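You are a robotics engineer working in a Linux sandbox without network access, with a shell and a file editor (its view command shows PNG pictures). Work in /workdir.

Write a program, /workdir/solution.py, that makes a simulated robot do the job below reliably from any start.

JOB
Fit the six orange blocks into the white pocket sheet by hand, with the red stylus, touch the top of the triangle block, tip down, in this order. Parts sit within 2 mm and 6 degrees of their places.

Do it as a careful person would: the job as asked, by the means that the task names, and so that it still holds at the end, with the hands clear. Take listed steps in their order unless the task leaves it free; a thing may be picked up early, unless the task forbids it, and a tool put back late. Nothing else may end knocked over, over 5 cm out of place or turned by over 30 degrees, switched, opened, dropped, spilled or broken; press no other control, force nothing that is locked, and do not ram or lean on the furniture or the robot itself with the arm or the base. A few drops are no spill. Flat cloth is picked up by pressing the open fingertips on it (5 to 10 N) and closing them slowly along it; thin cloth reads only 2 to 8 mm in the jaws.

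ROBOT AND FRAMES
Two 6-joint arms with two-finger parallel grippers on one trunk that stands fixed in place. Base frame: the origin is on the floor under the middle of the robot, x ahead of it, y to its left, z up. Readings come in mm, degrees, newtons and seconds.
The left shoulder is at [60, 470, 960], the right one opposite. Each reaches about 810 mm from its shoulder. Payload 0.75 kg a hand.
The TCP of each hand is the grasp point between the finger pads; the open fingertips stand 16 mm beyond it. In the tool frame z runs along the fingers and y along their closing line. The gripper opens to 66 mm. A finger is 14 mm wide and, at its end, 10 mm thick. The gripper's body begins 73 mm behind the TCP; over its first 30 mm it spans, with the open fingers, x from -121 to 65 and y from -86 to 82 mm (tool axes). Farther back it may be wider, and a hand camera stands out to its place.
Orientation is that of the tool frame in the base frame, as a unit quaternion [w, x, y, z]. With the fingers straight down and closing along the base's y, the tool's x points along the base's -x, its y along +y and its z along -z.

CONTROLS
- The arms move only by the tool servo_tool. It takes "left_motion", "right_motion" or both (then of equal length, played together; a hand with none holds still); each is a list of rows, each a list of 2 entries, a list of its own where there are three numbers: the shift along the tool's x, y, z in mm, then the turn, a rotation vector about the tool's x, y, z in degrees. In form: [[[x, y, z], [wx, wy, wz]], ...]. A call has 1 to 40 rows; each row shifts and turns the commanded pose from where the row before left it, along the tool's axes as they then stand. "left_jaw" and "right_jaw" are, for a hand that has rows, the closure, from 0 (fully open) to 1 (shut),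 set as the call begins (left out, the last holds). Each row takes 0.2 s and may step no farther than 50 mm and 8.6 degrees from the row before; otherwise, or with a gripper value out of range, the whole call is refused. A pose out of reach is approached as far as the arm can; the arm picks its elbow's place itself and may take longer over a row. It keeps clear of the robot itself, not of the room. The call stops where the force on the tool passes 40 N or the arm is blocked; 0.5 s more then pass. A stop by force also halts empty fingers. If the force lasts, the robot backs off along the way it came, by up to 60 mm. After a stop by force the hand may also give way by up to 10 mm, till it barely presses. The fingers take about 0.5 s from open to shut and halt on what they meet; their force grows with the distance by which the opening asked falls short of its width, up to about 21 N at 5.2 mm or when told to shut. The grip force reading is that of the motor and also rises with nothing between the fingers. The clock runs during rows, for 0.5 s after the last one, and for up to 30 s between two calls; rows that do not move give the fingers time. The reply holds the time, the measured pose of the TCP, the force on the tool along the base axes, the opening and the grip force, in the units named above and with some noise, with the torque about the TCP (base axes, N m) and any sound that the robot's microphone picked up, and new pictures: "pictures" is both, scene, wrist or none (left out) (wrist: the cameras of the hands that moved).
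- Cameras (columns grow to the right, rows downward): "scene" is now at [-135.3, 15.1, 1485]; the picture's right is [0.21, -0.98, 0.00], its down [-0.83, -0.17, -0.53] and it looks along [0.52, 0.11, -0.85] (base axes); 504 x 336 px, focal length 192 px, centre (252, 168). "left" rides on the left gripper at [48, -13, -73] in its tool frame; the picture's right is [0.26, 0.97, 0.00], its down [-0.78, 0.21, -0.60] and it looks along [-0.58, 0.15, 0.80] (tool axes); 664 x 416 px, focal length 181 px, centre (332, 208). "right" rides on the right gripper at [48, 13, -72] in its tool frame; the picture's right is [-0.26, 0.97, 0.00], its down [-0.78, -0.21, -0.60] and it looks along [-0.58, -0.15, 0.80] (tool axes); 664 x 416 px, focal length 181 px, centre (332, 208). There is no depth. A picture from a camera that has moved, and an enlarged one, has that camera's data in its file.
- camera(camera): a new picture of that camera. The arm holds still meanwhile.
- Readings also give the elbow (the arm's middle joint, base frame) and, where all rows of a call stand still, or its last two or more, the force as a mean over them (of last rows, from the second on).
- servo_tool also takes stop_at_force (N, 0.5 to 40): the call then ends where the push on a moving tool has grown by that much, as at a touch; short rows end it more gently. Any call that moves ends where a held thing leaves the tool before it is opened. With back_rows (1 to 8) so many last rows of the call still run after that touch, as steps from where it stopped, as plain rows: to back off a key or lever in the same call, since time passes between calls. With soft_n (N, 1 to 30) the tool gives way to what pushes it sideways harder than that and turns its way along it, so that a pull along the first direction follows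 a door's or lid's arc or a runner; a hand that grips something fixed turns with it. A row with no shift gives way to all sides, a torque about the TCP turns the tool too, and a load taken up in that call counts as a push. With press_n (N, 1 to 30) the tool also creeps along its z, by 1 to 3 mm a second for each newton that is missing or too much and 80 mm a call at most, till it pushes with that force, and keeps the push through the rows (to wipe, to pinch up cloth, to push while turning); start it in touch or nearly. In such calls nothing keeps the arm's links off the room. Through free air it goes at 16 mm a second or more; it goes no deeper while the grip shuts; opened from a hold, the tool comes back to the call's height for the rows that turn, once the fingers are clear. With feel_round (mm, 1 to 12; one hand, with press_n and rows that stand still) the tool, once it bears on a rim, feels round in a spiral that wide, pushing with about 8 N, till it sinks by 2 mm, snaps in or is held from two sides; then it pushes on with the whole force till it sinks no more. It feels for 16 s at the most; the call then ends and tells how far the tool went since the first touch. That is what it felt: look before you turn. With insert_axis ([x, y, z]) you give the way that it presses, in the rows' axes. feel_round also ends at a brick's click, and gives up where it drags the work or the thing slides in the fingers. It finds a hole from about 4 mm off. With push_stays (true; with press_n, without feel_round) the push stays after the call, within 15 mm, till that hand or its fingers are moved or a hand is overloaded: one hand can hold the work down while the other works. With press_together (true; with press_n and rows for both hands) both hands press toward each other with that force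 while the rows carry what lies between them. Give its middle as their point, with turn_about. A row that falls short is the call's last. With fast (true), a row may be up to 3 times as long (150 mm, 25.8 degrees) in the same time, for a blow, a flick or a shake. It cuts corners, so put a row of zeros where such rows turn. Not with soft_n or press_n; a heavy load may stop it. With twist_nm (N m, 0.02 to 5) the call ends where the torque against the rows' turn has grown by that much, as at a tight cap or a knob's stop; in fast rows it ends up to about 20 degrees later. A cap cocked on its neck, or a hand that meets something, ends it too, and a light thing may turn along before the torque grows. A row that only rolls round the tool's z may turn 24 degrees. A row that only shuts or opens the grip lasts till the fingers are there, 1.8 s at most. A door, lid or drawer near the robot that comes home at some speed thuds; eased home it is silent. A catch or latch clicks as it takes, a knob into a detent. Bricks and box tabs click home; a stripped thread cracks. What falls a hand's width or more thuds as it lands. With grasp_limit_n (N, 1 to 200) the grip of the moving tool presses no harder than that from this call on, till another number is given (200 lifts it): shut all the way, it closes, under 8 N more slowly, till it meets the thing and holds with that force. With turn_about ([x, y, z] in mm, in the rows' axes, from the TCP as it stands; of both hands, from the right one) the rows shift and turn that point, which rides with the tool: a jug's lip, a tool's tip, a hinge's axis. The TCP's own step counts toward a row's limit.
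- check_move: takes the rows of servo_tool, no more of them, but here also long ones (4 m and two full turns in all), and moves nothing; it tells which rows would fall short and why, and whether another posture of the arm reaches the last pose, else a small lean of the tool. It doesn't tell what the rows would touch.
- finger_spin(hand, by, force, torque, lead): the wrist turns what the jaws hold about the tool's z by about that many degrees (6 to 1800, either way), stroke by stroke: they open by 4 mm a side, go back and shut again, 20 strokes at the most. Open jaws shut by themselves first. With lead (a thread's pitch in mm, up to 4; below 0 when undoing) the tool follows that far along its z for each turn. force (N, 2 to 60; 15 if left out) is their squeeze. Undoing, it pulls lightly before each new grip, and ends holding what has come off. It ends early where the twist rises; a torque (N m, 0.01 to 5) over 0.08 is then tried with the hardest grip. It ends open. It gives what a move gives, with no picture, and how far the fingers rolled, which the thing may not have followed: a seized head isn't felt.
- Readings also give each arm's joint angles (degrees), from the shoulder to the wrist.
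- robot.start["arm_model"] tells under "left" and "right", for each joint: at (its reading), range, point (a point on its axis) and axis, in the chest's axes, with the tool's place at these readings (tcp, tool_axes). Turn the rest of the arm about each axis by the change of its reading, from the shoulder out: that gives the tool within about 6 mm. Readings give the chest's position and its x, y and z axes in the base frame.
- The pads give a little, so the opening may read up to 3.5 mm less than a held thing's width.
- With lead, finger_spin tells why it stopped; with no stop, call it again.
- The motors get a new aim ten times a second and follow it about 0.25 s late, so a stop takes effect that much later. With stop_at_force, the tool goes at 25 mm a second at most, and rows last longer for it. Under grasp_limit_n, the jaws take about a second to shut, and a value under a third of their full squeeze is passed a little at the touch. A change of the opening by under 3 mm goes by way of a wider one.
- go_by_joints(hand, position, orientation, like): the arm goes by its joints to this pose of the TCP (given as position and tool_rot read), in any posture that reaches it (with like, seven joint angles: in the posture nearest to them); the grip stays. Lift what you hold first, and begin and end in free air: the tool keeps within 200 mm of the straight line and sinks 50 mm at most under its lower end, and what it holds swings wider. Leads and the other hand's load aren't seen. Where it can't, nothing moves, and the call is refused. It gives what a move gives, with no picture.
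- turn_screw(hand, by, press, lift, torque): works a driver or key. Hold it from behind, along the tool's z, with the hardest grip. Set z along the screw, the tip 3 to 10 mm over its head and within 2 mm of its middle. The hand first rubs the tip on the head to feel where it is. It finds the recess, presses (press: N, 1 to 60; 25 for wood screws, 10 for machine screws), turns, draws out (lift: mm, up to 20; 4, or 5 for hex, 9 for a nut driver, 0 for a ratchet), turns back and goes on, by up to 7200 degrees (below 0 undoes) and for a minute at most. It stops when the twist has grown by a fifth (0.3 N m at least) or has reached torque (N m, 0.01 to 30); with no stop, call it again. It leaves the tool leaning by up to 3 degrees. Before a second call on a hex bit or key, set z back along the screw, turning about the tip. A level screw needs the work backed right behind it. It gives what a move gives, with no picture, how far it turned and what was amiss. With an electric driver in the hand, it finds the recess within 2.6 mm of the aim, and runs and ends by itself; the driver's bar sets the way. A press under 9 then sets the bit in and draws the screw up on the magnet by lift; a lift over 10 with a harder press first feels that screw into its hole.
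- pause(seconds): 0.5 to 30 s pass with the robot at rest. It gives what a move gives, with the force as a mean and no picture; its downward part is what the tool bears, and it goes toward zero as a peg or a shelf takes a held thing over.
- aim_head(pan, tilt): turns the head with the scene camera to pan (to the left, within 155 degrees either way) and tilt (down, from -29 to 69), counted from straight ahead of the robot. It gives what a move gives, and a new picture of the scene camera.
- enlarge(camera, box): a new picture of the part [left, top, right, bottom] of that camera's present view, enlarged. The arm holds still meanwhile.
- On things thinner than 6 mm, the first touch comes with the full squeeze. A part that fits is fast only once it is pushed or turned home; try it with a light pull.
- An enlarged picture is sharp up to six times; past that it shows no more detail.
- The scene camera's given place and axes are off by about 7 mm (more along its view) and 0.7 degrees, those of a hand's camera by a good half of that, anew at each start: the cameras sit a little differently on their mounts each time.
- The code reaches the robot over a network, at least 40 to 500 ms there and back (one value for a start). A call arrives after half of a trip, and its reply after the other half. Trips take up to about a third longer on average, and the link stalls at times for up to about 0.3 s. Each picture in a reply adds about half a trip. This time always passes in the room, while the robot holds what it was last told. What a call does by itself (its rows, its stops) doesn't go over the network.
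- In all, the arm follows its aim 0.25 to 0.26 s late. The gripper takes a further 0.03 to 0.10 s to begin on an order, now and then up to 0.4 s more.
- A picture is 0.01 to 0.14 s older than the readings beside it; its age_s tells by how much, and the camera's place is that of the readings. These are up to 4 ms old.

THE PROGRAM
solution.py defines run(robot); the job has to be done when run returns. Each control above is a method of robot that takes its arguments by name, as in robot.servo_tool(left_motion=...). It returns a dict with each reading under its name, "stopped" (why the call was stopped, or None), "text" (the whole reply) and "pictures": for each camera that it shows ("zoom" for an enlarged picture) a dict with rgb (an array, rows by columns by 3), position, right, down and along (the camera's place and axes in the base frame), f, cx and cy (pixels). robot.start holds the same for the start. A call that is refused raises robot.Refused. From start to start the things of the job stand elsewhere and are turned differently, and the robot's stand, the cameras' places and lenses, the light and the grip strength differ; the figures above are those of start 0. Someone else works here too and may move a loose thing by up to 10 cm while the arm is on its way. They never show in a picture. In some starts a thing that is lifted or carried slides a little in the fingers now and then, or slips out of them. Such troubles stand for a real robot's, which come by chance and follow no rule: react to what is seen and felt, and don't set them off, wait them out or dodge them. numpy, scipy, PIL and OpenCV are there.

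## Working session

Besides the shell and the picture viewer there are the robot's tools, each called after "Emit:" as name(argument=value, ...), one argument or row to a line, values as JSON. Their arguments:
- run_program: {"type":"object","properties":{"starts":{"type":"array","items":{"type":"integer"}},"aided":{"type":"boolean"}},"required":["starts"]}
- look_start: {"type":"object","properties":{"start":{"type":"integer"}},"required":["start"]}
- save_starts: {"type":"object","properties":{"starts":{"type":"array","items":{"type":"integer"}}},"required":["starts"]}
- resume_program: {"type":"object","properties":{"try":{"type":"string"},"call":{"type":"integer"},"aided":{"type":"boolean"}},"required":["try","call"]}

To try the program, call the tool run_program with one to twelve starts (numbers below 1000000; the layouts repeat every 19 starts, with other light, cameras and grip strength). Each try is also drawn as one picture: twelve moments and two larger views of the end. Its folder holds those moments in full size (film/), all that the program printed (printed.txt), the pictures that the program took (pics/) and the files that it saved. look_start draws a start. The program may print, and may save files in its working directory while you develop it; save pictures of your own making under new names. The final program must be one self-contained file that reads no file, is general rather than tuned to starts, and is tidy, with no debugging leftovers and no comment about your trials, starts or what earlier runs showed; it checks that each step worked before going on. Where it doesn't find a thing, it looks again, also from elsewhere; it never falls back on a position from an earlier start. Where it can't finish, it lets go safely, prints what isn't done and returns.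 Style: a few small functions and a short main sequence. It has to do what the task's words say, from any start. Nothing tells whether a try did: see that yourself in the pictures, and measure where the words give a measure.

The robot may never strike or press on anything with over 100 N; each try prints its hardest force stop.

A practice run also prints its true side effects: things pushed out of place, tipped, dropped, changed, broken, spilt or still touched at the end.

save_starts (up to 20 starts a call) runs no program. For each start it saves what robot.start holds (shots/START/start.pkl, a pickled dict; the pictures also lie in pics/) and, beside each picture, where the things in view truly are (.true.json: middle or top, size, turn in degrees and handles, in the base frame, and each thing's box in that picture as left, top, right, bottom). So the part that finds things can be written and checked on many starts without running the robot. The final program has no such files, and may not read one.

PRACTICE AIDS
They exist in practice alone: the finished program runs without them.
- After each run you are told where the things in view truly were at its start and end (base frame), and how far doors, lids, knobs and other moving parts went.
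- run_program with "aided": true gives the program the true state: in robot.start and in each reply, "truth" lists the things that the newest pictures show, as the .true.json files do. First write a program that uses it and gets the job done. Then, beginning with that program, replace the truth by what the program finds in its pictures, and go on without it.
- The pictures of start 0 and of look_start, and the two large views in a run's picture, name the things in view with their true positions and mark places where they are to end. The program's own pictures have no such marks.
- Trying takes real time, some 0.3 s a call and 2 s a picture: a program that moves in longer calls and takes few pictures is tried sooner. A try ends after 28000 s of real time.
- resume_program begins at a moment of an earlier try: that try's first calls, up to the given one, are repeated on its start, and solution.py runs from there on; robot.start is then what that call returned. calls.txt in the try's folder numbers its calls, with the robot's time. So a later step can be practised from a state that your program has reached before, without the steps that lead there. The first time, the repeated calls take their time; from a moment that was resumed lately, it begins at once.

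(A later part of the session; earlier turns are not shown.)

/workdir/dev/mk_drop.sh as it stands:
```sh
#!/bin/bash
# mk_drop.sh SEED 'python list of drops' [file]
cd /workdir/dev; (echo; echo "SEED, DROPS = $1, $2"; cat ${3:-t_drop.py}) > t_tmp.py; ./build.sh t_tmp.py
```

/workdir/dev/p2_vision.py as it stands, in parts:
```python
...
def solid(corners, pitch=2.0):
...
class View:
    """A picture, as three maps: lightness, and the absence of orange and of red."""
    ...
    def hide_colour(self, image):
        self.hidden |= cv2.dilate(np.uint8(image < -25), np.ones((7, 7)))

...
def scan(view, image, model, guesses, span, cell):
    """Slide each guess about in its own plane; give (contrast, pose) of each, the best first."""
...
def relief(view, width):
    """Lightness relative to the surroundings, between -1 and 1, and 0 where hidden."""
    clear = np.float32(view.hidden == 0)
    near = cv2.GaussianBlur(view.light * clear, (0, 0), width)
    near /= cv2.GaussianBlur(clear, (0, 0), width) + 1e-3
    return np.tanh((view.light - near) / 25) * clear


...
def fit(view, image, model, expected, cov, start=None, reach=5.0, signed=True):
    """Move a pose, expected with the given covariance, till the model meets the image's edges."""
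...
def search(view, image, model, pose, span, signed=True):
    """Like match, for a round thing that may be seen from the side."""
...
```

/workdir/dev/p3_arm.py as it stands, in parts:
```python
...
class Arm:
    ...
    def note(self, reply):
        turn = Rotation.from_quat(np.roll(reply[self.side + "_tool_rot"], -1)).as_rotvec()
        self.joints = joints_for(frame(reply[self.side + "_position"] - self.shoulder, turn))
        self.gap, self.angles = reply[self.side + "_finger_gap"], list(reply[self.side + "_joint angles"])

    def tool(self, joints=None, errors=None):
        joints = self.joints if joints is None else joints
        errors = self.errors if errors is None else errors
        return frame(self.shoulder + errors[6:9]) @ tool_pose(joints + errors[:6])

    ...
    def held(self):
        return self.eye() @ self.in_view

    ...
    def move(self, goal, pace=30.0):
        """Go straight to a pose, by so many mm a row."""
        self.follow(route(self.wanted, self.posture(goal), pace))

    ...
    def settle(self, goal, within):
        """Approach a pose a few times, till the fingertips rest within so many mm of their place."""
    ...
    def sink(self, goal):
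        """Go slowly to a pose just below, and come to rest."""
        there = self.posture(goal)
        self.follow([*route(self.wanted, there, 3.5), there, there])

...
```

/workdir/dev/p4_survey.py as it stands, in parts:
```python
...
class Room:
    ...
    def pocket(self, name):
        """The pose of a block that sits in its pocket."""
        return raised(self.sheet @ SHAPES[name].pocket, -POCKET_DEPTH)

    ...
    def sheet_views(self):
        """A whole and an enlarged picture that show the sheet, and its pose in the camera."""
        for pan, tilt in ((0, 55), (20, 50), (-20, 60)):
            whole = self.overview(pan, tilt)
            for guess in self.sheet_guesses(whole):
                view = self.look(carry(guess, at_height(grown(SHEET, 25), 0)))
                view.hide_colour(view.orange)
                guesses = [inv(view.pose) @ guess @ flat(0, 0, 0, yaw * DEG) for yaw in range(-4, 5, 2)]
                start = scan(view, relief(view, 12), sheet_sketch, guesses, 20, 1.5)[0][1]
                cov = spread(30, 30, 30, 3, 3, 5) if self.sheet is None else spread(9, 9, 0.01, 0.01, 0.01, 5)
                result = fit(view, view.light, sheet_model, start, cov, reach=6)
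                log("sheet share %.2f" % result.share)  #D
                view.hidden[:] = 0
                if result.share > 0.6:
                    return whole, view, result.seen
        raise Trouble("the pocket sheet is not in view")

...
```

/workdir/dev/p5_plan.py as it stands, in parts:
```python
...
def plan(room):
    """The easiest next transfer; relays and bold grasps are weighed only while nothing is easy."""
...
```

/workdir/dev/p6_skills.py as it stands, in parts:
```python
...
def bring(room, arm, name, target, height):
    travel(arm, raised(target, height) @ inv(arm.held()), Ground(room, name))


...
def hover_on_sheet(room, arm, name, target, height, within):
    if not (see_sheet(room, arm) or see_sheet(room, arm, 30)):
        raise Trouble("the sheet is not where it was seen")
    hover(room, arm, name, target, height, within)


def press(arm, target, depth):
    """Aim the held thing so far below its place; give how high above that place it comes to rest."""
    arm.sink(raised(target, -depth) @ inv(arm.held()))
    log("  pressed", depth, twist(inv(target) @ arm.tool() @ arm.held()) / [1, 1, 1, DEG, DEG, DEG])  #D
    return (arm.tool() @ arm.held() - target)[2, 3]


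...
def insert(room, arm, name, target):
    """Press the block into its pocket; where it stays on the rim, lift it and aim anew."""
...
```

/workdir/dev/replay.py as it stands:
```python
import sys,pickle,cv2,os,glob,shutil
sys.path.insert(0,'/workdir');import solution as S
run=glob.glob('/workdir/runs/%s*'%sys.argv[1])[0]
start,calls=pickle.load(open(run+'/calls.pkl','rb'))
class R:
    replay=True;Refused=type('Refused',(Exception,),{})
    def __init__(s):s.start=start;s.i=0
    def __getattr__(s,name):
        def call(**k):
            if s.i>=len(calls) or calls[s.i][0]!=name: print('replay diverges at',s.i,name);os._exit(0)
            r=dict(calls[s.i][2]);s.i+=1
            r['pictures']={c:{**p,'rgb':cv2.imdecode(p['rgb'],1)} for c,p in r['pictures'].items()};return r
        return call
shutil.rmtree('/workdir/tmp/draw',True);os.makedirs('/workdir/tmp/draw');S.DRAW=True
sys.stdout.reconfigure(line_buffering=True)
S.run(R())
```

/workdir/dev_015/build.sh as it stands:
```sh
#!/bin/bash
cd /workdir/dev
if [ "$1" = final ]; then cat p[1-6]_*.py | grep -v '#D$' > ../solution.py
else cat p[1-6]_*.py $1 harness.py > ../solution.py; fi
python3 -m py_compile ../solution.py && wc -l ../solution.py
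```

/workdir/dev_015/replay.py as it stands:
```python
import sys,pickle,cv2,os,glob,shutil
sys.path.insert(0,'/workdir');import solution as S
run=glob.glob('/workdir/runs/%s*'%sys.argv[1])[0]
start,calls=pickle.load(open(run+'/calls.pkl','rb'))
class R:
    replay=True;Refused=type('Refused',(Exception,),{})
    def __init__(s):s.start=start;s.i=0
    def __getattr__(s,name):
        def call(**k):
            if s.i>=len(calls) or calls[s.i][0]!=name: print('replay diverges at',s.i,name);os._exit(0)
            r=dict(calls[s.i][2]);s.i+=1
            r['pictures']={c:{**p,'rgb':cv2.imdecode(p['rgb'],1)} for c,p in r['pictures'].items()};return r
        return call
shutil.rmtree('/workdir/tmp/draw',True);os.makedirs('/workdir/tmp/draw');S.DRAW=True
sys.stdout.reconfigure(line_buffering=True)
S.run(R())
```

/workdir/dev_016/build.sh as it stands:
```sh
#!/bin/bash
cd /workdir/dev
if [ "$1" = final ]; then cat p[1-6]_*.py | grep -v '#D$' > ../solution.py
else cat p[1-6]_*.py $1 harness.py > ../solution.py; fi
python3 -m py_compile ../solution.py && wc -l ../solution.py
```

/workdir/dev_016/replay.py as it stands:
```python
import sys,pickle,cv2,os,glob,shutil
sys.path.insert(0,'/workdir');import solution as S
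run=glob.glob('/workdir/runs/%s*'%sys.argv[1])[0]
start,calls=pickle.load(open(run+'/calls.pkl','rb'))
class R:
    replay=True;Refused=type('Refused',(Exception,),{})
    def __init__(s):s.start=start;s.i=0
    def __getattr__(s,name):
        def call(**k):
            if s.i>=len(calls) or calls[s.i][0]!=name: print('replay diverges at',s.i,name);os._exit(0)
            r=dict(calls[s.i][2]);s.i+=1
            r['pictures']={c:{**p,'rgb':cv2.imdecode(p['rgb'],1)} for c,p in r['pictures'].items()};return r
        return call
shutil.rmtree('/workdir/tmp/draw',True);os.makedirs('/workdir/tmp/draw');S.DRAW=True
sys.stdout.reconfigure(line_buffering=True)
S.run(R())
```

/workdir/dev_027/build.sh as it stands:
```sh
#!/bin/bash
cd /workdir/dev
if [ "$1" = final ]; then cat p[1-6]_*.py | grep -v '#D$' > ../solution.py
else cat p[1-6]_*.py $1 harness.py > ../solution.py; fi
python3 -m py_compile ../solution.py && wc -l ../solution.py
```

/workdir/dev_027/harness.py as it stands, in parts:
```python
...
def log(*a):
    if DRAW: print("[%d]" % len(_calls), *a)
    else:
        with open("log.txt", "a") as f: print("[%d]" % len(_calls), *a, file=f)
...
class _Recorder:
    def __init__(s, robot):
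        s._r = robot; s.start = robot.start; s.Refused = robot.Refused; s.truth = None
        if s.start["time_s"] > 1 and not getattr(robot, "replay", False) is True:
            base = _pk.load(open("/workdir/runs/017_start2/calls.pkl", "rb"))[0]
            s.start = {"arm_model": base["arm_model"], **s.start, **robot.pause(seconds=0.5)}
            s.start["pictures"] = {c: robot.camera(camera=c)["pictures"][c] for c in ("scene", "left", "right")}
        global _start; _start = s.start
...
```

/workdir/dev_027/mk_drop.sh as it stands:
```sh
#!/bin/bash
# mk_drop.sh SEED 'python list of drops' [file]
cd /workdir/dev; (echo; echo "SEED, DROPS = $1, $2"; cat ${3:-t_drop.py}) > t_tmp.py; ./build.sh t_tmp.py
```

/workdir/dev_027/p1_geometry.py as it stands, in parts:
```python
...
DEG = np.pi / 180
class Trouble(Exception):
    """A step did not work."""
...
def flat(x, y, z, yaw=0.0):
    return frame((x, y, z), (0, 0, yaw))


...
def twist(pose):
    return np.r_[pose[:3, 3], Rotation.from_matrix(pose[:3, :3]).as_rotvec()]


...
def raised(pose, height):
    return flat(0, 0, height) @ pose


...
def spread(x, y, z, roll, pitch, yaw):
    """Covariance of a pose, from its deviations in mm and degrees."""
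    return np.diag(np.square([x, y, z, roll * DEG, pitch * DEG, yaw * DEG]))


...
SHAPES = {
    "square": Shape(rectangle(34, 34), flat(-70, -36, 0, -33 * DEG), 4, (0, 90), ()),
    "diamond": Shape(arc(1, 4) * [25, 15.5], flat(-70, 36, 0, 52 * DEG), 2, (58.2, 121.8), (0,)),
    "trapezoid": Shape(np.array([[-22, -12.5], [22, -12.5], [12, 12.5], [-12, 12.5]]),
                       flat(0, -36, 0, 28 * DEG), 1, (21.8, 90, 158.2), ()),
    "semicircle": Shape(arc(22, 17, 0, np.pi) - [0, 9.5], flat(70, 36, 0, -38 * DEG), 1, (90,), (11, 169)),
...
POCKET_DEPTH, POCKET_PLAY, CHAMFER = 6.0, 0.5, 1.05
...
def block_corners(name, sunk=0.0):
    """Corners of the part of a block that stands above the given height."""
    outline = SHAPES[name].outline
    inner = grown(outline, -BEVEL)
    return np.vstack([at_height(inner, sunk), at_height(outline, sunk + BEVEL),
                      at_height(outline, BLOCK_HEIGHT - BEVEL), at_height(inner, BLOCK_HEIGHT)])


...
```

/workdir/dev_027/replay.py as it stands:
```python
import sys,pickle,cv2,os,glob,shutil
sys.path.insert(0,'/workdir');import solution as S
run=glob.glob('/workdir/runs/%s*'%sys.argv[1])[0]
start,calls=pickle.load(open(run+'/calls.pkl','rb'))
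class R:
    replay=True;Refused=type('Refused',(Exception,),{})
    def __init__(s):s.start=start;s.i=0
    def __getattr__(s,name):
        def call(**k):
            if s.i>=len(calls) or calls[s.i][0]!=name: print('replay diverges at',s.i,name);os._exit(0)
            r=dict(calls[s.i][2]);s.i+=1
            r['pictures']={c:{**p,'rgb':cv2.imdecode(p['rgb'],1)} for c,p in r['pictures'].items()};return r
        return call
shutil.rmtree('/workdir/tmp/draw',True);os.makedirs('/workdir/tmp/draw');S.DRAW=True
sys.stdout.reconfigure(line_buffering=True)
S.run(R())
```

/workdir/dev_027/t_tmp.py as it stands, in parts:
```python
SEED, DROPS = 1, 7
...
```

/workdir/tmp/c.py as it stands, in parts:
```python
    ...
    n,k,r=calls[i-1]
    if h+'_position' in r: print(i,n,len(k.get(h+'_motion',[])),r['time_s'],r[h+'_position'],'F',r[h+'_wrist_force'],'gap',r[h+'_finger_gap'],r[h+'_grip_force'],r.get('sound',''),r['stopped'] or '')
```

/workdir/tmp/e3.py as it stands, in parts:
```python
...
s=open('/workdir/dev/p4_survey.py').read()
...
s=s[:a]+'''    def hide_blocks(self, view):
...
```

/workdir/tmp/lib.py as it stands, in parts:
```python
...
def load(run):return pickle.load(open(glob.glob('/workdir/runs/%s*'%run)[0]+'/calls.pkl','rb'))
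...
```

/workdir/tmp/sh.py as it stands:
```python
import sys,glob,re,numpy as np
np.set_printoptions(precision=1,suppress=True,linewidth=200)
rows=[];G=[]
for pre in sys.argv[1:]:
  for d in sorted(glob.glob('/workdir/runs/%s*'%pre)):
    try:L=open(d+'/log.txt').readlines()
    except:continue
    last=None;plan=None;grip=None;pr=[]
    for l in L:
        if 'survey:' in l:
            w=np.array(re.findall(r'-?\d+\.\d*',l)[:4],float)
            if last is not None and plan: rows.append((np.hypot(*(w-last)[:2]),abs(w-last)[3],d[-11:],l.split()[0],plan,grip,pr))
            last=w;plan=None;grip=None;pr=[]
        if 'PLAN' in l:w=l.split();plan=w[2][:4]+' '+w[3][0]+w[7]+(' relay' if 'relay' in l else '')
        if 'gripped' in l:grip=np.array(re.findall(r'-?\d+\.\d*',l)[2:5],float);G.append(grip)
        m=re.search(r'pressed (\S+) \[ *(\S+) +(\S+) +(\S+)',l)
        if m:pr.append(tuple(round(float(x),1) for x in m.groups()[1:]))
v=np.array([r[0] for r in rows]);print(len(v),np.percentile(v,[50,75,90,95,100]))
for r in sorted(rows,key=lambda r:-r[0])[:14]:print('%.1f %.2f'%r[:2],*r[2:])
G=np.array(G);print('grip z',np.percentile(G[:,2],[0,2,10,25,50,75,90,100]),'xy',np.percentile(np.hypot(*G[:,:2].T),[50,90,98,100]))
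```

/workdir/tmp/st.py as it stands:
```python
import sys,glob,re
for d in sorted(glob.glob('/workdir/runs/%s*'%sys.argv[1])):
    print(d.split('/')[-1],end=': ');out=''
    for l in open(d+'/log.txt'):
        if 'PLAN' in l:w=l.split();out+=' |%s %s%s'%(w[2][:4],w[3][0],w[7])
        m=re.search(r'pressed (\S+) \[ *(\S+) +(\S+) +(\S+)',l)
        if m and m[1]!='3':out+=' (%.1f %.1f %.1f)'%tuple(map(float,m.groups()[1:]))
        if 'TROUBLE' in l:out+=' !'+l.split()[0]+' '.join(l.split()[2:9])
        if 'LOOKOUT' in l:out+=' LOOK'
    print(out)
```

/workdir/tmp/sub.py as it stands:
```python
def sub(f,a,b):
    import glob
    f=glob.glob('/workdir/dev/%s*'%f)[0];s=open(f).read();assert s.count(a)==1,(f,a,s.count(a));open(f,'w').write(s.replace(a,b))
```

```bash
cd /workdir; grep -h -B3 "landed on" runs/029*/log.txt | grep sunk | awk '{printf "%s ", $0} NR%2==0{print ""}' | cut -c1-110 | head -14; echo; python3 - <<'EOF'
import glob,re,numpy as np
np.set_printoptions(precision=1,suppress=True,linewidth=200)
out=[]
for f in glob.glob('/workdir/runs/029*/log.txt'):
    L=open(f).readlines()
    for a,b in zip(L,L[1:]):
        if 'sunk' in a and 'sunk' in b: out.append([float(re.findall(r'-?\d+\.\d*',x)[2]) for x in (a,b)])
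o=np.array(sorted(out));print(o.T)
EOF
python3 tmp/st.py 029_start27; python3 tmp/sh.py 029 | cut -c1-200
```

```text
[113]   sunk [-1.14 -0.61 -1.8 ] [114]   sunk [-0.32  1.49  4.32] 
[276]   sunk [-0.83  1.87 -2.67] [277]   sunk [ 2.79 -1.96  9.8 ] 
[241]   sunk [ 0.78  1.8  -1.64] [242]   sunk [ 2.04 -0.1   5.92] 
[284]   sunk [-0.3   0.07 -1.73] [285]   sunk [ 1.16 -1.22  5.51] 
[68]   sunk [-0.59  2.69 -6.65] [69]   sunk [ 2.17 -0.89  9.39] 
[117]   sunk [-0.82  1.54 -4.18] [118]   sunk [ 0.97 -2.35  9.86] 
[298]   sunk [-0.21  1.96 -3.9 ] [299]   sunk [ 1.51 -1.51  4.94] 
[314]   sunk [ 1.63  2.   -1.74] [315]   sunk [1.82 1.67 5.79] 
[88]   sunk [ 0.02  2.17 -1.73] [89]   sunk [1.19 0.19 5.23] 
[134]   sunk [-1.83  1.12 -2.64] [135]   sunk [ 0.07 -0.57  4.12] 
[210]   sunk [-1.72 -2.2  -3.79] [211]   sunk [0.9  1.25 6.58] 
[70]   sunk [ 0.32  2.11 -2.16] [71]   sunk [ 1.77 -0.86  5.78] 
[316]   sunk [-0.2   3.43 -2.66] [317]   sunk [ 0.67 -0.32  3.51] 
[46]   sunk [-1.47 -0.4  -2.18] [47]   sunk [-0.34  1.17  3.55] 

[[-6.7 -4.8 -4.7 -4.7 -4.2 -4.2 -4.2 -4.  -3.9 -3.8 -3.7 -3.5 -3.4 -3.3 -2.7 -2.7 -2.6 -2.6 -2.6 -2.6 -2.3 -2.2 -2.2 -2.  -1.8 -1.8 -1.7 -1.7 -1.7 -1.7 -1.7 -1.6 -1.6 -1.6  2.1  2.2  2.4  2.5  2.7
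   3.3]
 [ 9.4  5.9  3.9  6.5  3.2  5.2  9.9  6.   4.9  6.6  5.9  9.   1.   4.2  9.8  3.5  4.1 10.1  5.4 -2.1  2.1  3.5  5.8  0.3  4.3  2.9  5.8  5.2  5.5  0.3  5.3  5.9  0.1  2.9  1.4 -1.1 -0.5 -1.9  0.2
  -1. ]]
029_start27:  |pent l0 (0.1 -0.1 -0.7) |semi l0 (-0.6 -2.4 -0.7) |diam l0 (0.1 0.4 -0.4) |squa l0 (0.5 0.3 -0.6) |tria r0 |tria l0 (-0.6 -0.6 -0.8) |trap r0 |trap l0 (2.5 0.8 4.7) (1.2 1.3 4.3) (3.2 1.4 4.7) (1.9 0.8 4.4) (0.9 1.7 4.4) (-0.7 0.3 3.6) ![272]the trapezoid block does not go into (-0.2 0.1 -0.2) |trap l0 (0.4 0.3 3.8) (-0.1 0.5 3.8) (0.4 -0.1 3.8) (1.4 -0.0 3.7) (0.7 0.6 4.4) (0.3 0.4 4.2) ![333]the trapezoid block does not go into (1.5 -0.8 0.2) |trap l0 (-0.2 0.1 3.4) (0.3 0.2 3.8) (0.1 0.1 3.8) (0.1 0.2 3.5) (0.2 0.2 3.8) (0.5 0.1 3.5) ![399]the trapezoid block does not go into (-0.2 0.0 -0.1) |trap l0 (0.1 0.9 -0.4) |styl l28 (1.1 -2.5 -1.7) (-0.9 0.6 -1.5) (0.5 -1.0 0.6)
145 [0.  0.1 0.6 0.9 4.3]
4.3 0.20 029_start27 [347] trap l0 [ 0.2 -0.8 -0.5] [(0.4, 0.3, 3.8), (-0.1, 0.5, 3.8), (0.4, -0.1, 3.8), (1.4, -0.0, 3.7), (0.7, 0.6, 4.4), (0.3, 0.4, 4.2), (1.5, -0.8, 0.2)]
2.9 0.11 029_start27 [413] trap l0 [ 0.1  0.5 -1.2] [(-0.2, 0.1, 3.4), (0.3, 0.2, 3.8), (0.1, 0.1, 3.8), (0.1, 0.2, 3.5), (0.2, 0.2, 3.8), (0.5, 0.1, 3.5), (-0.2, 0.0, -0.1)]
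2.8 0.09 029_start32 [241] tria l0 [ 1.5 -0.6  0.5] [(0.2, 0.5, 3.8), (-0.8, -0.4, 4.4), (-0.2, 0.1, 4.0), (-0.8, -0.4, 4.1), (0.5, 0.5, -0.3)]
2.4 0.07 029_start36 [370] trap l0 [ 1.2  1.1 -1.1] [(0.2, 1.1, -0.8)]
1.7 0.19 029_start27 [286] trap l0 [-0.5  0.5 -0.9] [(2.5, 0.8, 4.7), (1.2, 1.3, 4.3), (3.2, 1.4, 4.7), (1.9, 0.8, 4.4), (0.9, 1.7, 4.4), (-0.7, 0.3, 3.6), (-0.2, 0.1, -0.2)]
1.1 0.12 029_start32 [425] styl l40 [ 1.3  1.1 -0.8] [(3.3, -0.8, -0.8), (0.0, 2.0, -0.5), (0.9, 1.3, 1.3)]
1.0 0.15 029_start36 [317] diam l16 [0.8 0.6 2.4] [(-0.9, 1.2, 3.4), (-3.1, -1.2, 5.4), (-0.3, -1.6, 5.9), (-1.1, 0.3, 4.2), (-0.2, 0.6, -0.1)]
0.9 0.18 029_start35 [124] diam l0 [ 1.1  0.7 -1.1] [(-1.5, 0.1, 3.8), (0.2, 0.7, -0.8)]
0.9 0.10 029_start37 [138] squa l0 [ 0.1  1.5 -0.5] [(1.6, 0.0, 4.4), (-0.4, 0.3, -1.0)]
0.9 0.02 029_start30 [61] semi l0 [ 0.9  0.7 -0.5] [(-1.7, 0.1, -0.7)]
0.8 0.31 029_start29 [276] trap l0 [ 1.   2.4 -1.2] [(0.2, 0.7, -0.7)]
0.8 0.17 029_start31 [81] diam l0 [ 0.7  0.7 -0.6] [(0.3, 0.2, 3.4), (-0.3, 1.0, 3.2), (0.6, -0.1, 3.3), (0.4, 0.1, 3.5), (-0.1, 0.4, -1.2)]
0.7 0.04 029_start31 [361] styl l32 [-1.2  0.2 -2.2] [(1.6, -0.6, -1.0), (1.2, 0.2, 1.8), (0.3, 0.2, 0.3)]
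0.7 0.06 029_start35 [228] tria l0 [-1.3  0.5 -1.1] [(0.3, 0.4, -0.8)]
grip z [-2.5 -1.6 -1.2 -0.8 -0.1  0.6  1.5  4.1] xy [1.3 2.2 2.8 4. ]
```

```bash
cd /workdir; grep -h -B5 "sunk \[ *[-0-9.]* *[-0-9.]* *-[4-9]\." runs/029*/log.txt | grep -v "see \|from\|PLAN\|--" | cut -c1-100 | head -40; echo; awk -F'[][]' '$2>=346 && $2<=446' runs/029_start27/log.txt | grep "held\|pressed\|calib\|gripped\|from" | cut -c1-130 | awk 'NR<=14 || NR>22'
```

```text
[65]    settle 1.34 0.82 [ 0.05 -0.08  0.08 -0.06 -0.36 -0.15]
[67]    settle 1.50 0.47 [-0.12  0.43 -0.76  0.14  0.3   0.08]
[68]   sunk [-0.59  2.69 -6.65]
[113]    settle 1.07 0.74 [ 0.01 -0.02 -0.07 -0.15 -0.16 -0.1 ]
[115]    settle 2.19 0.55 [-0.2  -0.07  0.09  0.15 -0.26  0.1 ]
[116]    settle 0.59 0.17 [-0.04 -0.03  0.07  0.18  0.08 -0.35]
[117]   sunk [-0.82  1.54 -4.18]
[157]    settle 1.87 1.74 [ 0.15 -0.05 -0.25  0.03  0.17 -0.04]
[159]    settle 0.78 0.48 [-0.02  0.42 -0.77 -0.18  0.69  0.03]
[160]   sunk [-1.58  3.24 -4.71]
[340]    settle 3.67 6.63 [-0.01 -0.19 -0.44 -0.09 -0.4   0.4 ]
[341]    settle 1.44 3.76 [-0.    0.17  0.19  0.06  0.07 -0.09]
[342]    settle 0.90 2.53 [-0.04 -0.06  0.61 -0.06 -0.58  0.02]
[343]    settle 1.79 0.61 [-0.22  0.37 -0.73  0.51  0.63 -0.4 ]
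[344]   sunk [ 0.05  3.34 -4.79]
[358]    settle 1.31 2.31 [ 0.04  0.04 -0.43 -0.35  0.11  0.27]
[360]    settle 2.38 2.68 [-0.01  0.01 -0.22  0.41 -0.44 -0.48]
[361]    settle 0.75 2.42 [-0.03  0.24 -0.18  0.01  0.32  0.04]
[362]    settle 0.38 0.60 [ 0.03  0.11 -0.25 -0.45  0.35  0.62]
[363]   sunk [-1.49  1.15 -4.23]
[162]    settle 1.80 2.06 [ 0.06  0.18 -0.74 -0.4   0.45  0.06]
[164]    settle 1.33 0.19 [ 0.02  0.22 -0.35 -0.05 -0.05 -0.01]
[165]   sunk [-1.68  2.26 -4.72]
[181]    settle 2.34 3.18 [ 0.09  0.04 -0.64  0.03  0.23  0.05]
[183]    settle 1.82 1.29 [-0.07 -0.07  0.38 -0.15 -0.08 -0.11]
[184]   sunk [-1.82  3.24 -4.19]

[347]   from [278.66  41.35 766.24] [0. 0. 1.] [ 3.5  0.  25. ]
[355]   gripped gap 24.0 of 25.0 [ 0.09  0.45 -1.18]
[356]   held trapezoid 1.00 gap 24.0 [ 0.88  0.15 -0.05  0.02  0.02  0.09]
[360]   calib left share 0.98 [0.98 0.98 0.98] [ 3.91 -2.99  0.08] [-0.2  -0.15  0.18]
[361]   held trapezoid 1.00 gap 24.0 [ 0.07 -0.06 -0.17 -0.02 -0.02 -0.01]
[363]   calib left share 0.97 [0.97 0.97 0.97] [-0.09  0.09  0.07] [ 0.    0.02 -0.  ]
[364]   held trapezoid 1.00 gap 24.0 [ 0.    0.02 -0.01 -0.01 -0.01  0.04]
[366]   pressed 2.5 [-0.2   0.09  3.42  0.17 -0.07 -0.08]
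[368]   calib left share 0.96 [0.96 0.96 0.96] [-0.55 -0.34 -0.1 ] [-0.02  0.01 -0.01]
[369]   held trapezoid 1.00 gap 24.0 [ 0.01  0.   -0.01  0.01 -0.   -0.08]
[373]   pressed 2.5 [ 0.33  0.16  3.82 -0.01 -0.04 -0.01]
[375]   calib left share 0.95 [0.95 0.95 0.95] [-0.12  0.26  0.06] [0.01 0.02 0.01]
[376]   held trapezoid 1.00 gap 24.0 [-0.01  0.    0.01  0.   -0.01  0.03]
[378]   pressed 2.5 [ 0.08  0.12  3.81 -0.19  0.    0.18]
[398]   pressed 2.5 [ 0.51  0.05  3.51 -0.17 -0.11  0.03]
[405]   pressed 1 [-0.19  0.02 -0.13  0.01  0.21 -0.14]
[413]   from [277.96  40.25 766.32] [0. 0. 1.] [-4.33 -1.66 25.  ]
[421]   gripped gap 39.5 of 40.9 [ 0.18  0.92 -0.57]
[422]   held trapezoid 1.00 gap 39.5 [ 0.06  2.32 -0.08  0.06  0.01  0.2 ]
[427]   calib left share 0.97 [0.97 0.97 0.97] [3.48 0.36 0.25] [ 0.18 -0.24  0.11]
[428]   held trapezoid 1.00 gap 39.5 [-0.05  0.14 -0.42  0.09 -0.06 -0.11]
[430]   calib left share 0.96 [0.96 0.96 0.96] [-0.02 -0.27  0.12] [-0.  0. -0.]
[431]   held trapezoid 0.98 gap 39.5 [ 0.12 -0.17  0.29  0.06 -0.12  0.05]
[435]   pressed 2.5 [ 0.11  0.89 -0.44  0.03  0.06 -0.03]
[442]   from [418.39   1.31 771.17] [0. 0. 1.] [-0.39  0.54 68.71]
```

```bash
cd /workdir; sed -i "s/if s.i>=len(calls) or/if s.i>=min(len(calls),int(sys.argv[2]) if len(sys.argv)>2 else 9999) or/" dev/replay.py; timeout 570 python3 dev/replay.py 029_start27 372 > tmp/r.txt; tail -3 tmp/r.txt; python3 - <<'EOF'
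import cv2,numpy as np
a=[cv2.imread('/workdir/tmp/draw/%s.png'%n) for n in('363_cal','364_held')]
cv2.imwrite('/workdir/tmp/a.png',np.vstack([x[:, :] for x in a]))
EOF
```

```text
[371]    settle 1.77 0.16 [ 0.07 -0.12  0.17 -0.1   0.21  0.14]
[372]    settle 0.95 0.12 [-0.06  0.06 -0.07 -0.08 -0.1  -0.25]
replay diverges at 372 servo_tool
```

View /workdir/tmp/a.png

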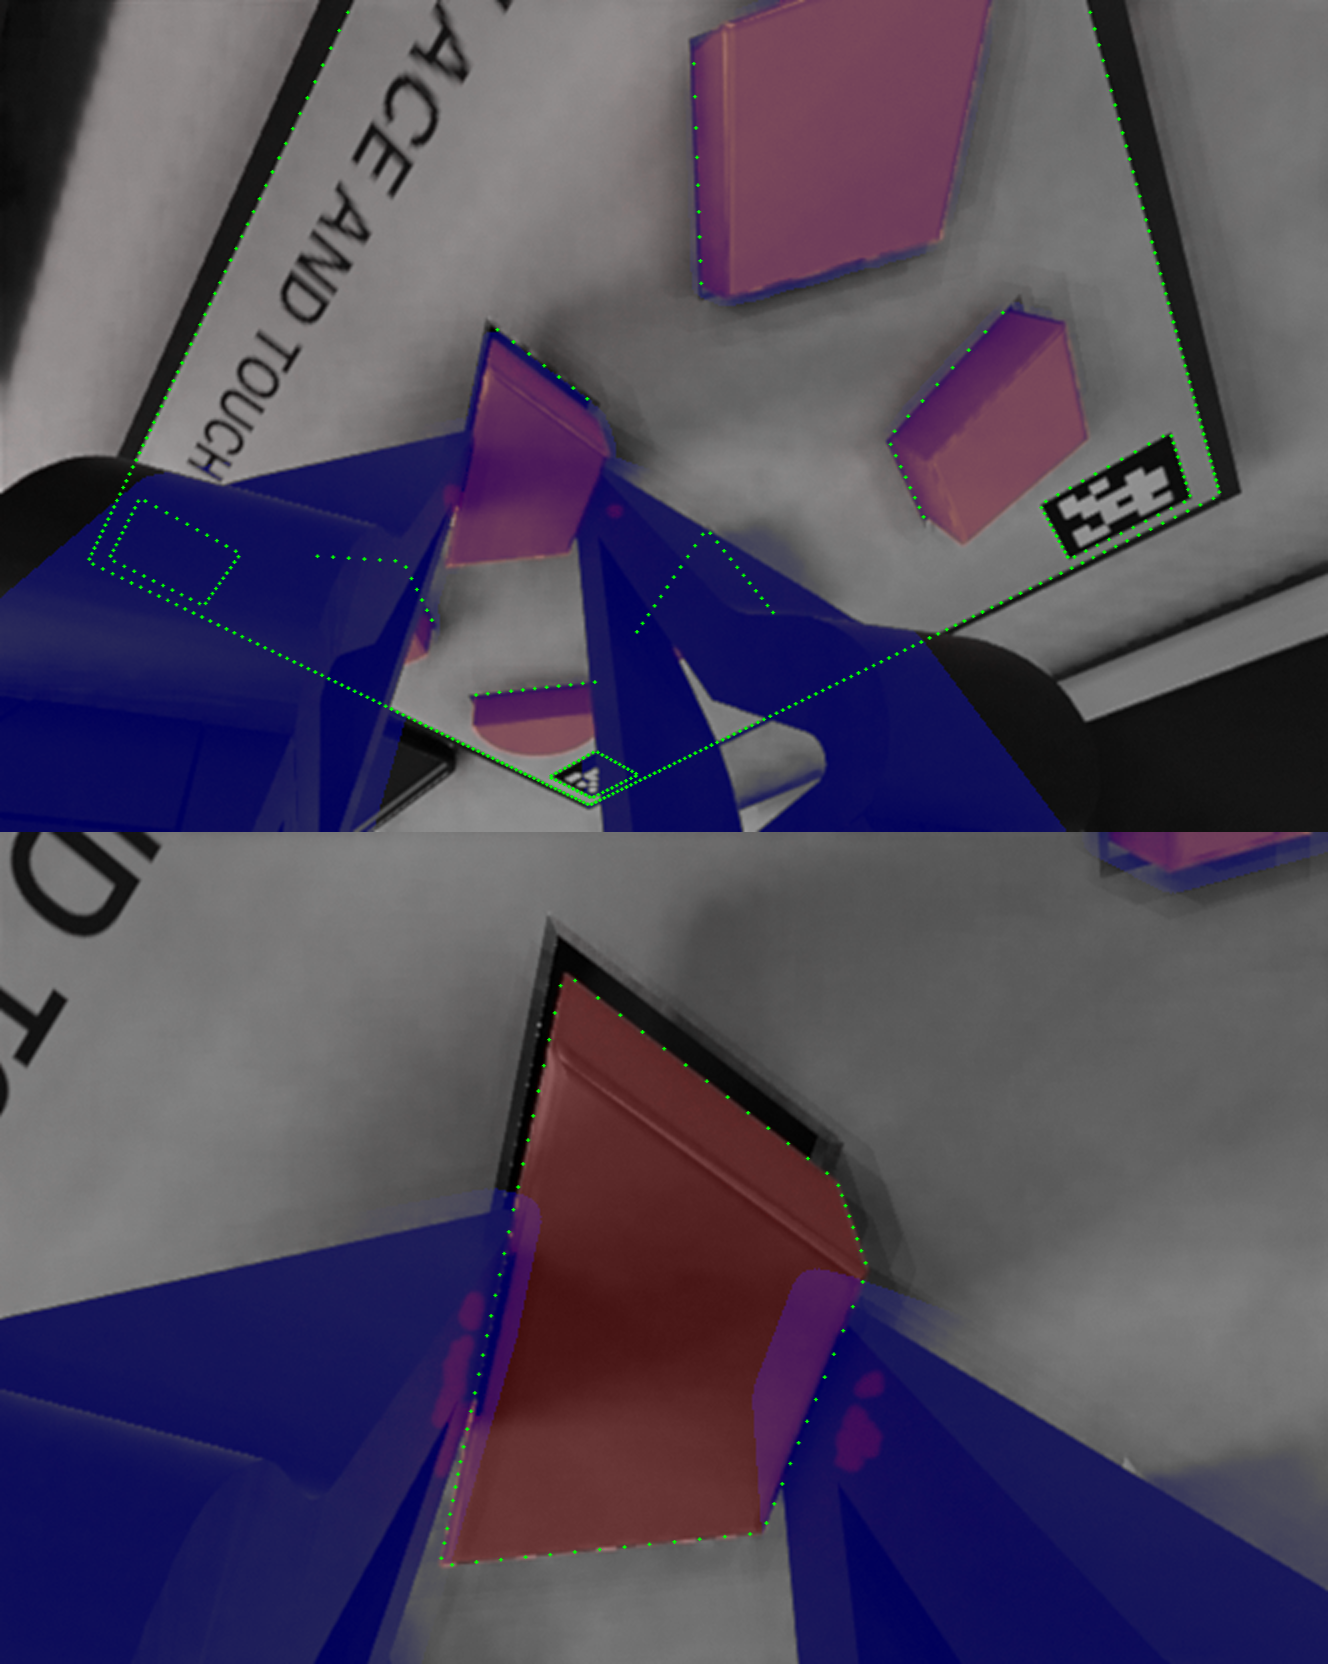

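```bash
cd /workdir; cat > tmp/bias.py <<'EOF'
import sys,glob,re,numpy as np,pickle
from scipy.spatial.transform import Rotation as R
sys.path.insert(0,'/workdir');from solution import *
rows=[]
for pre in sys.argv[1:]:
  for d in sorted(glob.glob('/workdir/runs/%s*'%pre)):
    try:L=open(d+'/log.txt').readlines();calls=pickle.load(open(d+'/calls.pkl','rb'))[1]
    except:continue
    last=None;plan=None;pr=[]
    for l in L:
        n=int(l[1:l.index(']')])
        if 'survey:' in l:
            w=np.array(re.findall(r'-?\d+\.\d*',l)[:4],float)
            if last is not None and plan and pr:
                rows.append(dict(run=d[-11:],n=n,name=plan[0],side=plan[1],tilt=plan[2],shift=(w-last)[:2],pr=pr,yaw=last[3],gap=gap))
            last=w;plan=None;pr=[]
        if 'PLAN' in l and 'relay' not in l and 'stylus' not in l:w=l.split();plan=(w[2],w[3],int(w[7]))
        m=re.search(r'pressed 2.5 \[(.*)\]',l)
        if m and plan:
            r=calls[n-1][2];rot=R.from_quat(np.roll(r[plan[1]+'_tool_rot'],-1)).as_matrix();gap=r[plan[1]+'_finger_gap']
            pr.append((np.array(m[1].split(),float),rot,np.array(r[plan[1]+'_wrist_force'])))
pickle.dump(rows,open('/workdir/tmp/bias.pkl','wb'))
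EOF
python3 tmp/bias.py 017 021 022 028 029; cat > tmp/bias2.py <<'EOF'
import pickle,numpy as np
np.set_printoptions(precision=2,suppress=True,linewidth=200)
rows=pickle.load(open('/workdir/tmp/bias.pkl','rb'))
def ax(r):
    y=r['pr'][-1][1][:2,1];y=y/np.linalg.norm(y);return np.array([[-y[1],y[0]],y])*1
for r in rows:
    a=ax(r); assert a[0]@r['pr'][-1][1][:2,0]>0
    r['t']=a@r['shift']
for key in ('name','side'):
  for v in sorted({r[key] for r in rows}):
    s=[r for r in rows if r[key]==v];m=[r for r in s if len(r['pr'])>1]
    print(v,len(s),'multi',len(m),'seat z %.2f'%np.median([r['pr'][-1][0][2] for r in s]),'shift/try',np.mean([r['t']/len(r['pr']) for r in s],0))
for r in sorted(rows,key=lambda r:-len(r['pr']))[:22]:print(r['run'],r['name'][:4],r['side'][0],r['tilt'],r['gap'],len(r['pr']),r['t'],[round(float(p[0][2]),1) for p in r['pr']])
EOF
python3 tmp/bias2.py
```

```text
diamond 30 multi 5 seat z -0.67 shift/try [-0.02 -0.2 ]
pentagon 34 multi 2 seat z -0.76 shift/try [0.08 0.06]
semicircle 31 multi 5 seat z -0.64 shift/try [ 0.06 -0.11]
square 32 multi 7 seat z -0.52 shift/try [-0.07  0.09]
trapezoid 34 multi 11 seat z -0.62 shift/try [-0.07  0.43]
triangle 29 multi 4 seat z -0.80 shift/try [ 0.01 -0.01]
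left 160 multi 28 seat z -0.65 shift/try [-0.02  0.06]
right 30 multi 6 seat z -0.64 shift/try [0.12 0.02]
029_start27 trap l 0 39.4 6 [0.92 1.43] [4.7, 4.3, 4.7, 4.4, 4.4, 3.6]
029_start27 trap l 0 39.5 6 [-0.49  4.3 ] [3.8, 3.8, 3.8, 3.7, 4.4, 4.2]
029_start27 trap l 0 24.0 6 [-2.44  1.64] [3.4, 3.8, 3.8, 3.5, 3.8, 3.5]
029_start31 diam l 0 25.3 5 [-0.38  0.73] [3.4, 3.2, 3.3, 3.5, -1.2]
029_start32 tria l 0 34.0 5 [-2.1   1.91] [3.8, 4.4, 4.0, 4.1, -0.3]
029_start36 diam l 16 25.2 5 [0.85 0.44] [3.4, 5.4, 5.9, 4.2, -0.1]
/017_start2 pent r 8 36.8 4 [-3.22 -0.82] [3.9, 4.6, 3.9, -0.7]
017_start17 semi r 40 20.9 3 [ 1.73 -0.12] [4.6, 5.2, 0.0]
/017_start2 trap r 24 39.5 3 [-1.92  0.94] [4.0, 4.6, -0.1]
/021_start3 diam l 24 25.5 3 [-1.34  1.47] [4.4, 4.2, -0.3]
028_start26 semi l 0 20.5 3 [-0.    0.12] [5.2, 4.1, -0.7]
029_start32 squa l 0 32.9 3 [-0.62 -0.04] [4.1, 4.1, -0.6]
017_start14 trap l 0 39.3 2 [-0.02  0.68] [3.9, -0.6]
017_start17 tria l 16 33.9 2 [-0.68  0.68] [4.4, 0.2]
017_start17 squa l 16 33.0 2 [-2.11  0.13] [5.2, -0.1]
017_start18 squa l 0 32.9 2 [-1.01 -0.04] [3.7, 0.1]
017_start18 trap l 0 39.7 2 [0.06 0.25] [3.7, -1.1]
017_start18 semi r 32 20.7 2 [-0.01 -0.  ] [4.7, 2.9]
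/017_start2 pent l 0 36.7 2 [-0.27  2.16] [3.8, -0.5]
/017_start2 tria l 0 34.1 2 [-1.14 -3.06] [4.3, 1.6]
/021_start3 trap l 0 24.1 2 [-0.21  0.1 ] [3.8, -0.3]
/021_start6 semi l 8 20.9 2 [-0.01  0.7 ] [5.2, 2.5]
```

```bash
cd /workdir; cat > tmp/bias3.py <<'EOF'
import pickle,numpy as np,sys,glob,re
sys.path.insert(0,'/workdir/tmp');from lib import *
np.set_printoptions(precision=2,suppress=True,linewidth=200)
rows=pickle.load(open('/workdir/tmp/bias.pkl','rb'))
for v in SHAPES:
    s=[r for r in rows if r['name']==v]
    t=np.array([(inv(flat(0,0,0,r['yaw']*DEG)@SHAPES[v].pocket)[:2,:2]@r['shift'])/len(r['pr']) for r in s])
    print(v,'shift/try in pocket frame',t.mean(0),'sd',t.std(0))
ok=np.array([p[0][:2] for r in rows if r['name']=='trapezoid' for p in r['pr'] if p[0][2]<3]);bad=np.array([p[0][:2] for r in rows if r['name']=='trapezoid' for p in r['pr'] if p[0][2]>=3])
print('ok',ok.mean(0),ok.std(0),'bad',bad.mean(0),bad.std(0))
res={n:[] for n in SHAPES}
for d in sorted(glob.glob('/workdir/runs/02[89]*')):
    run=d.split('/')[-1];L=open(d+'/log.txt').readlines()
    n=[int(l[1:l.index(']')]) for l in L if 'sheet share' in l][-1]
    w=re.findall(r'-?\d+\.\d*',[l for l in L if 'survey:' in l][-1]);sheet=flat(*map(float,w[:3]),float(w[3])*DEG)
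    v=View(pic(run,n));v.hide_colour(v.orange)
    g=[inv(v.pose)@sheet@flat(0,0,0,a*DEG) for a in(-2,0,2)]
    r=fit(v,v.light,sheet_model,scan(v,relief(v,12),sheet_sketch,g,30,1.5)[0][1],spread(30,30,30,3,3,5),reach=6);r=fit(v,v.light,sheet_model,r.seen,spread(30,30,30,3,3,5),reach=3);v.hidden[:]=0
    for nm in SHAPES:
        e=r.seen@raised(SHAPES[nm].pocket,-6);f=fit(v,v.orange,solid(block_corners(nm,4.45)),e,spread(2,2,.01,.01,.01,4),reach=4)
        t=twist(inv(e)@f.seen);res[nm].append([*(SHAPES[nm].pocket[:2,:2]@t[:2]),t[5]/DEG,f.share])
for nm in SHAPES:a=np.array(res[nm]);print(nm,'sheet frame mean',a.mean(0),'sd',a.std(0))
EOF
python3 tmp/bias3.py
```

```text
square shift/try in pocket frame [-0.08  0.08] sd [0.66 0.37]
diamond shift/try in pocket frame [-0.11 -0.18] sd [0.43 0.7 ]
trapezoid shift/try in pocket frame [-0.23  0.22] sd [0.99 0.53]
semicircle shift/try in pocket frame [ 0.06 -0.16] sd [0.16 0.78]
pentagon shift/try in pocket frame [0. 0.] sd [0.35 0.44]
triangle shift/try in pocket frame [-0.02 -0.03] sd [0.22 0.31]
ok [-0.13  0.53] [0.53 0.47] bad [0.36 0.65] [1.2  0.58]
square sheet frame mean [ 0.19 -0.24 -0.05  0.95] sd [0.24 0.25 0.25 0.02]
diamond sheet frame mean [ 0.45 -0.17 -0.05  0.96] sd [0.22 0.27 0.58 0.03]
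trapezoid sheet frame mean [ 0.12 -0.24  0.15  1.  ] sd [0.38 0.2  0.21 0.  ]
semicircle sheet frame mean [-0.05 -0.56 -0.39  0.93] sd [0.25 0.35 0.76 0.07]
pentagon sheet frame mean [ 0.03 -0.26  0.39  0.91] sd [0.22 0.23 0.32 0.03]
triangle sheet frame mean [-0.01 -0.34  0.08  1.  ] sd [0.29 0.24 0.12 0.01]
```

```bash
cd /workdir/tmp; cat > e6.py <<'EOF'
from sub import sub
sub('p6','''    if not -1.5 < above < 2:
        arm.sink(raised(goal, -0.75 * above))
        log("  sunk", (arm.tool() - goal)[:3, 3])  #D
''','''    if above > 2:
        arm.sink(raised(goal, 0.5 - above))
        log("  sunk", (arm.tool() - goal)[:3, 3])  #D
    elif above < -2:
        arm.settle(goal, 1.5)
        log("  sunk", (arm.tool() - goal)[:3, 3])  #D
''')
EOF
python3 e6.py; cd ..; cat > dev/t_funnel.py <<'EOF'

# practice only: aim off on purpose, and let go in the chamfer
_rng = np.random.default_rng(SEED); _seen = {}
def insert(room, arm, name, target):
    _seen[name] = _seen.get(name, 0) + 1
    bring(room, arm, name, target, 28)
    hover_on_sheet(room, arm, name, target, POCKET_DEPTH + 6, 3)
    for _ in range(6):
        a = _rng.uniform(0, 7); off = flat(*(DROPS * (_seen[name] < 3) * np.array([np.cos(a), np.sin(a)])), 0) @ target
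        hover_on_sheet(room, arm, name, off, POCKET_DEPTH + 3.5, 1.0)
        h = press(arm, off, 2.5)
        if h < 4.7:
            log("RELEASE", name, "%.1f" % h); return
        arm.move(raised(target, POCKET_DEPTH + 7) @ inv(arm.held()), 5)
    raise Trouble("no")
EOF
dev/mk_drop.sh 1 1.5 t_funnel.py
```

```text
1496 ../solution.py
```

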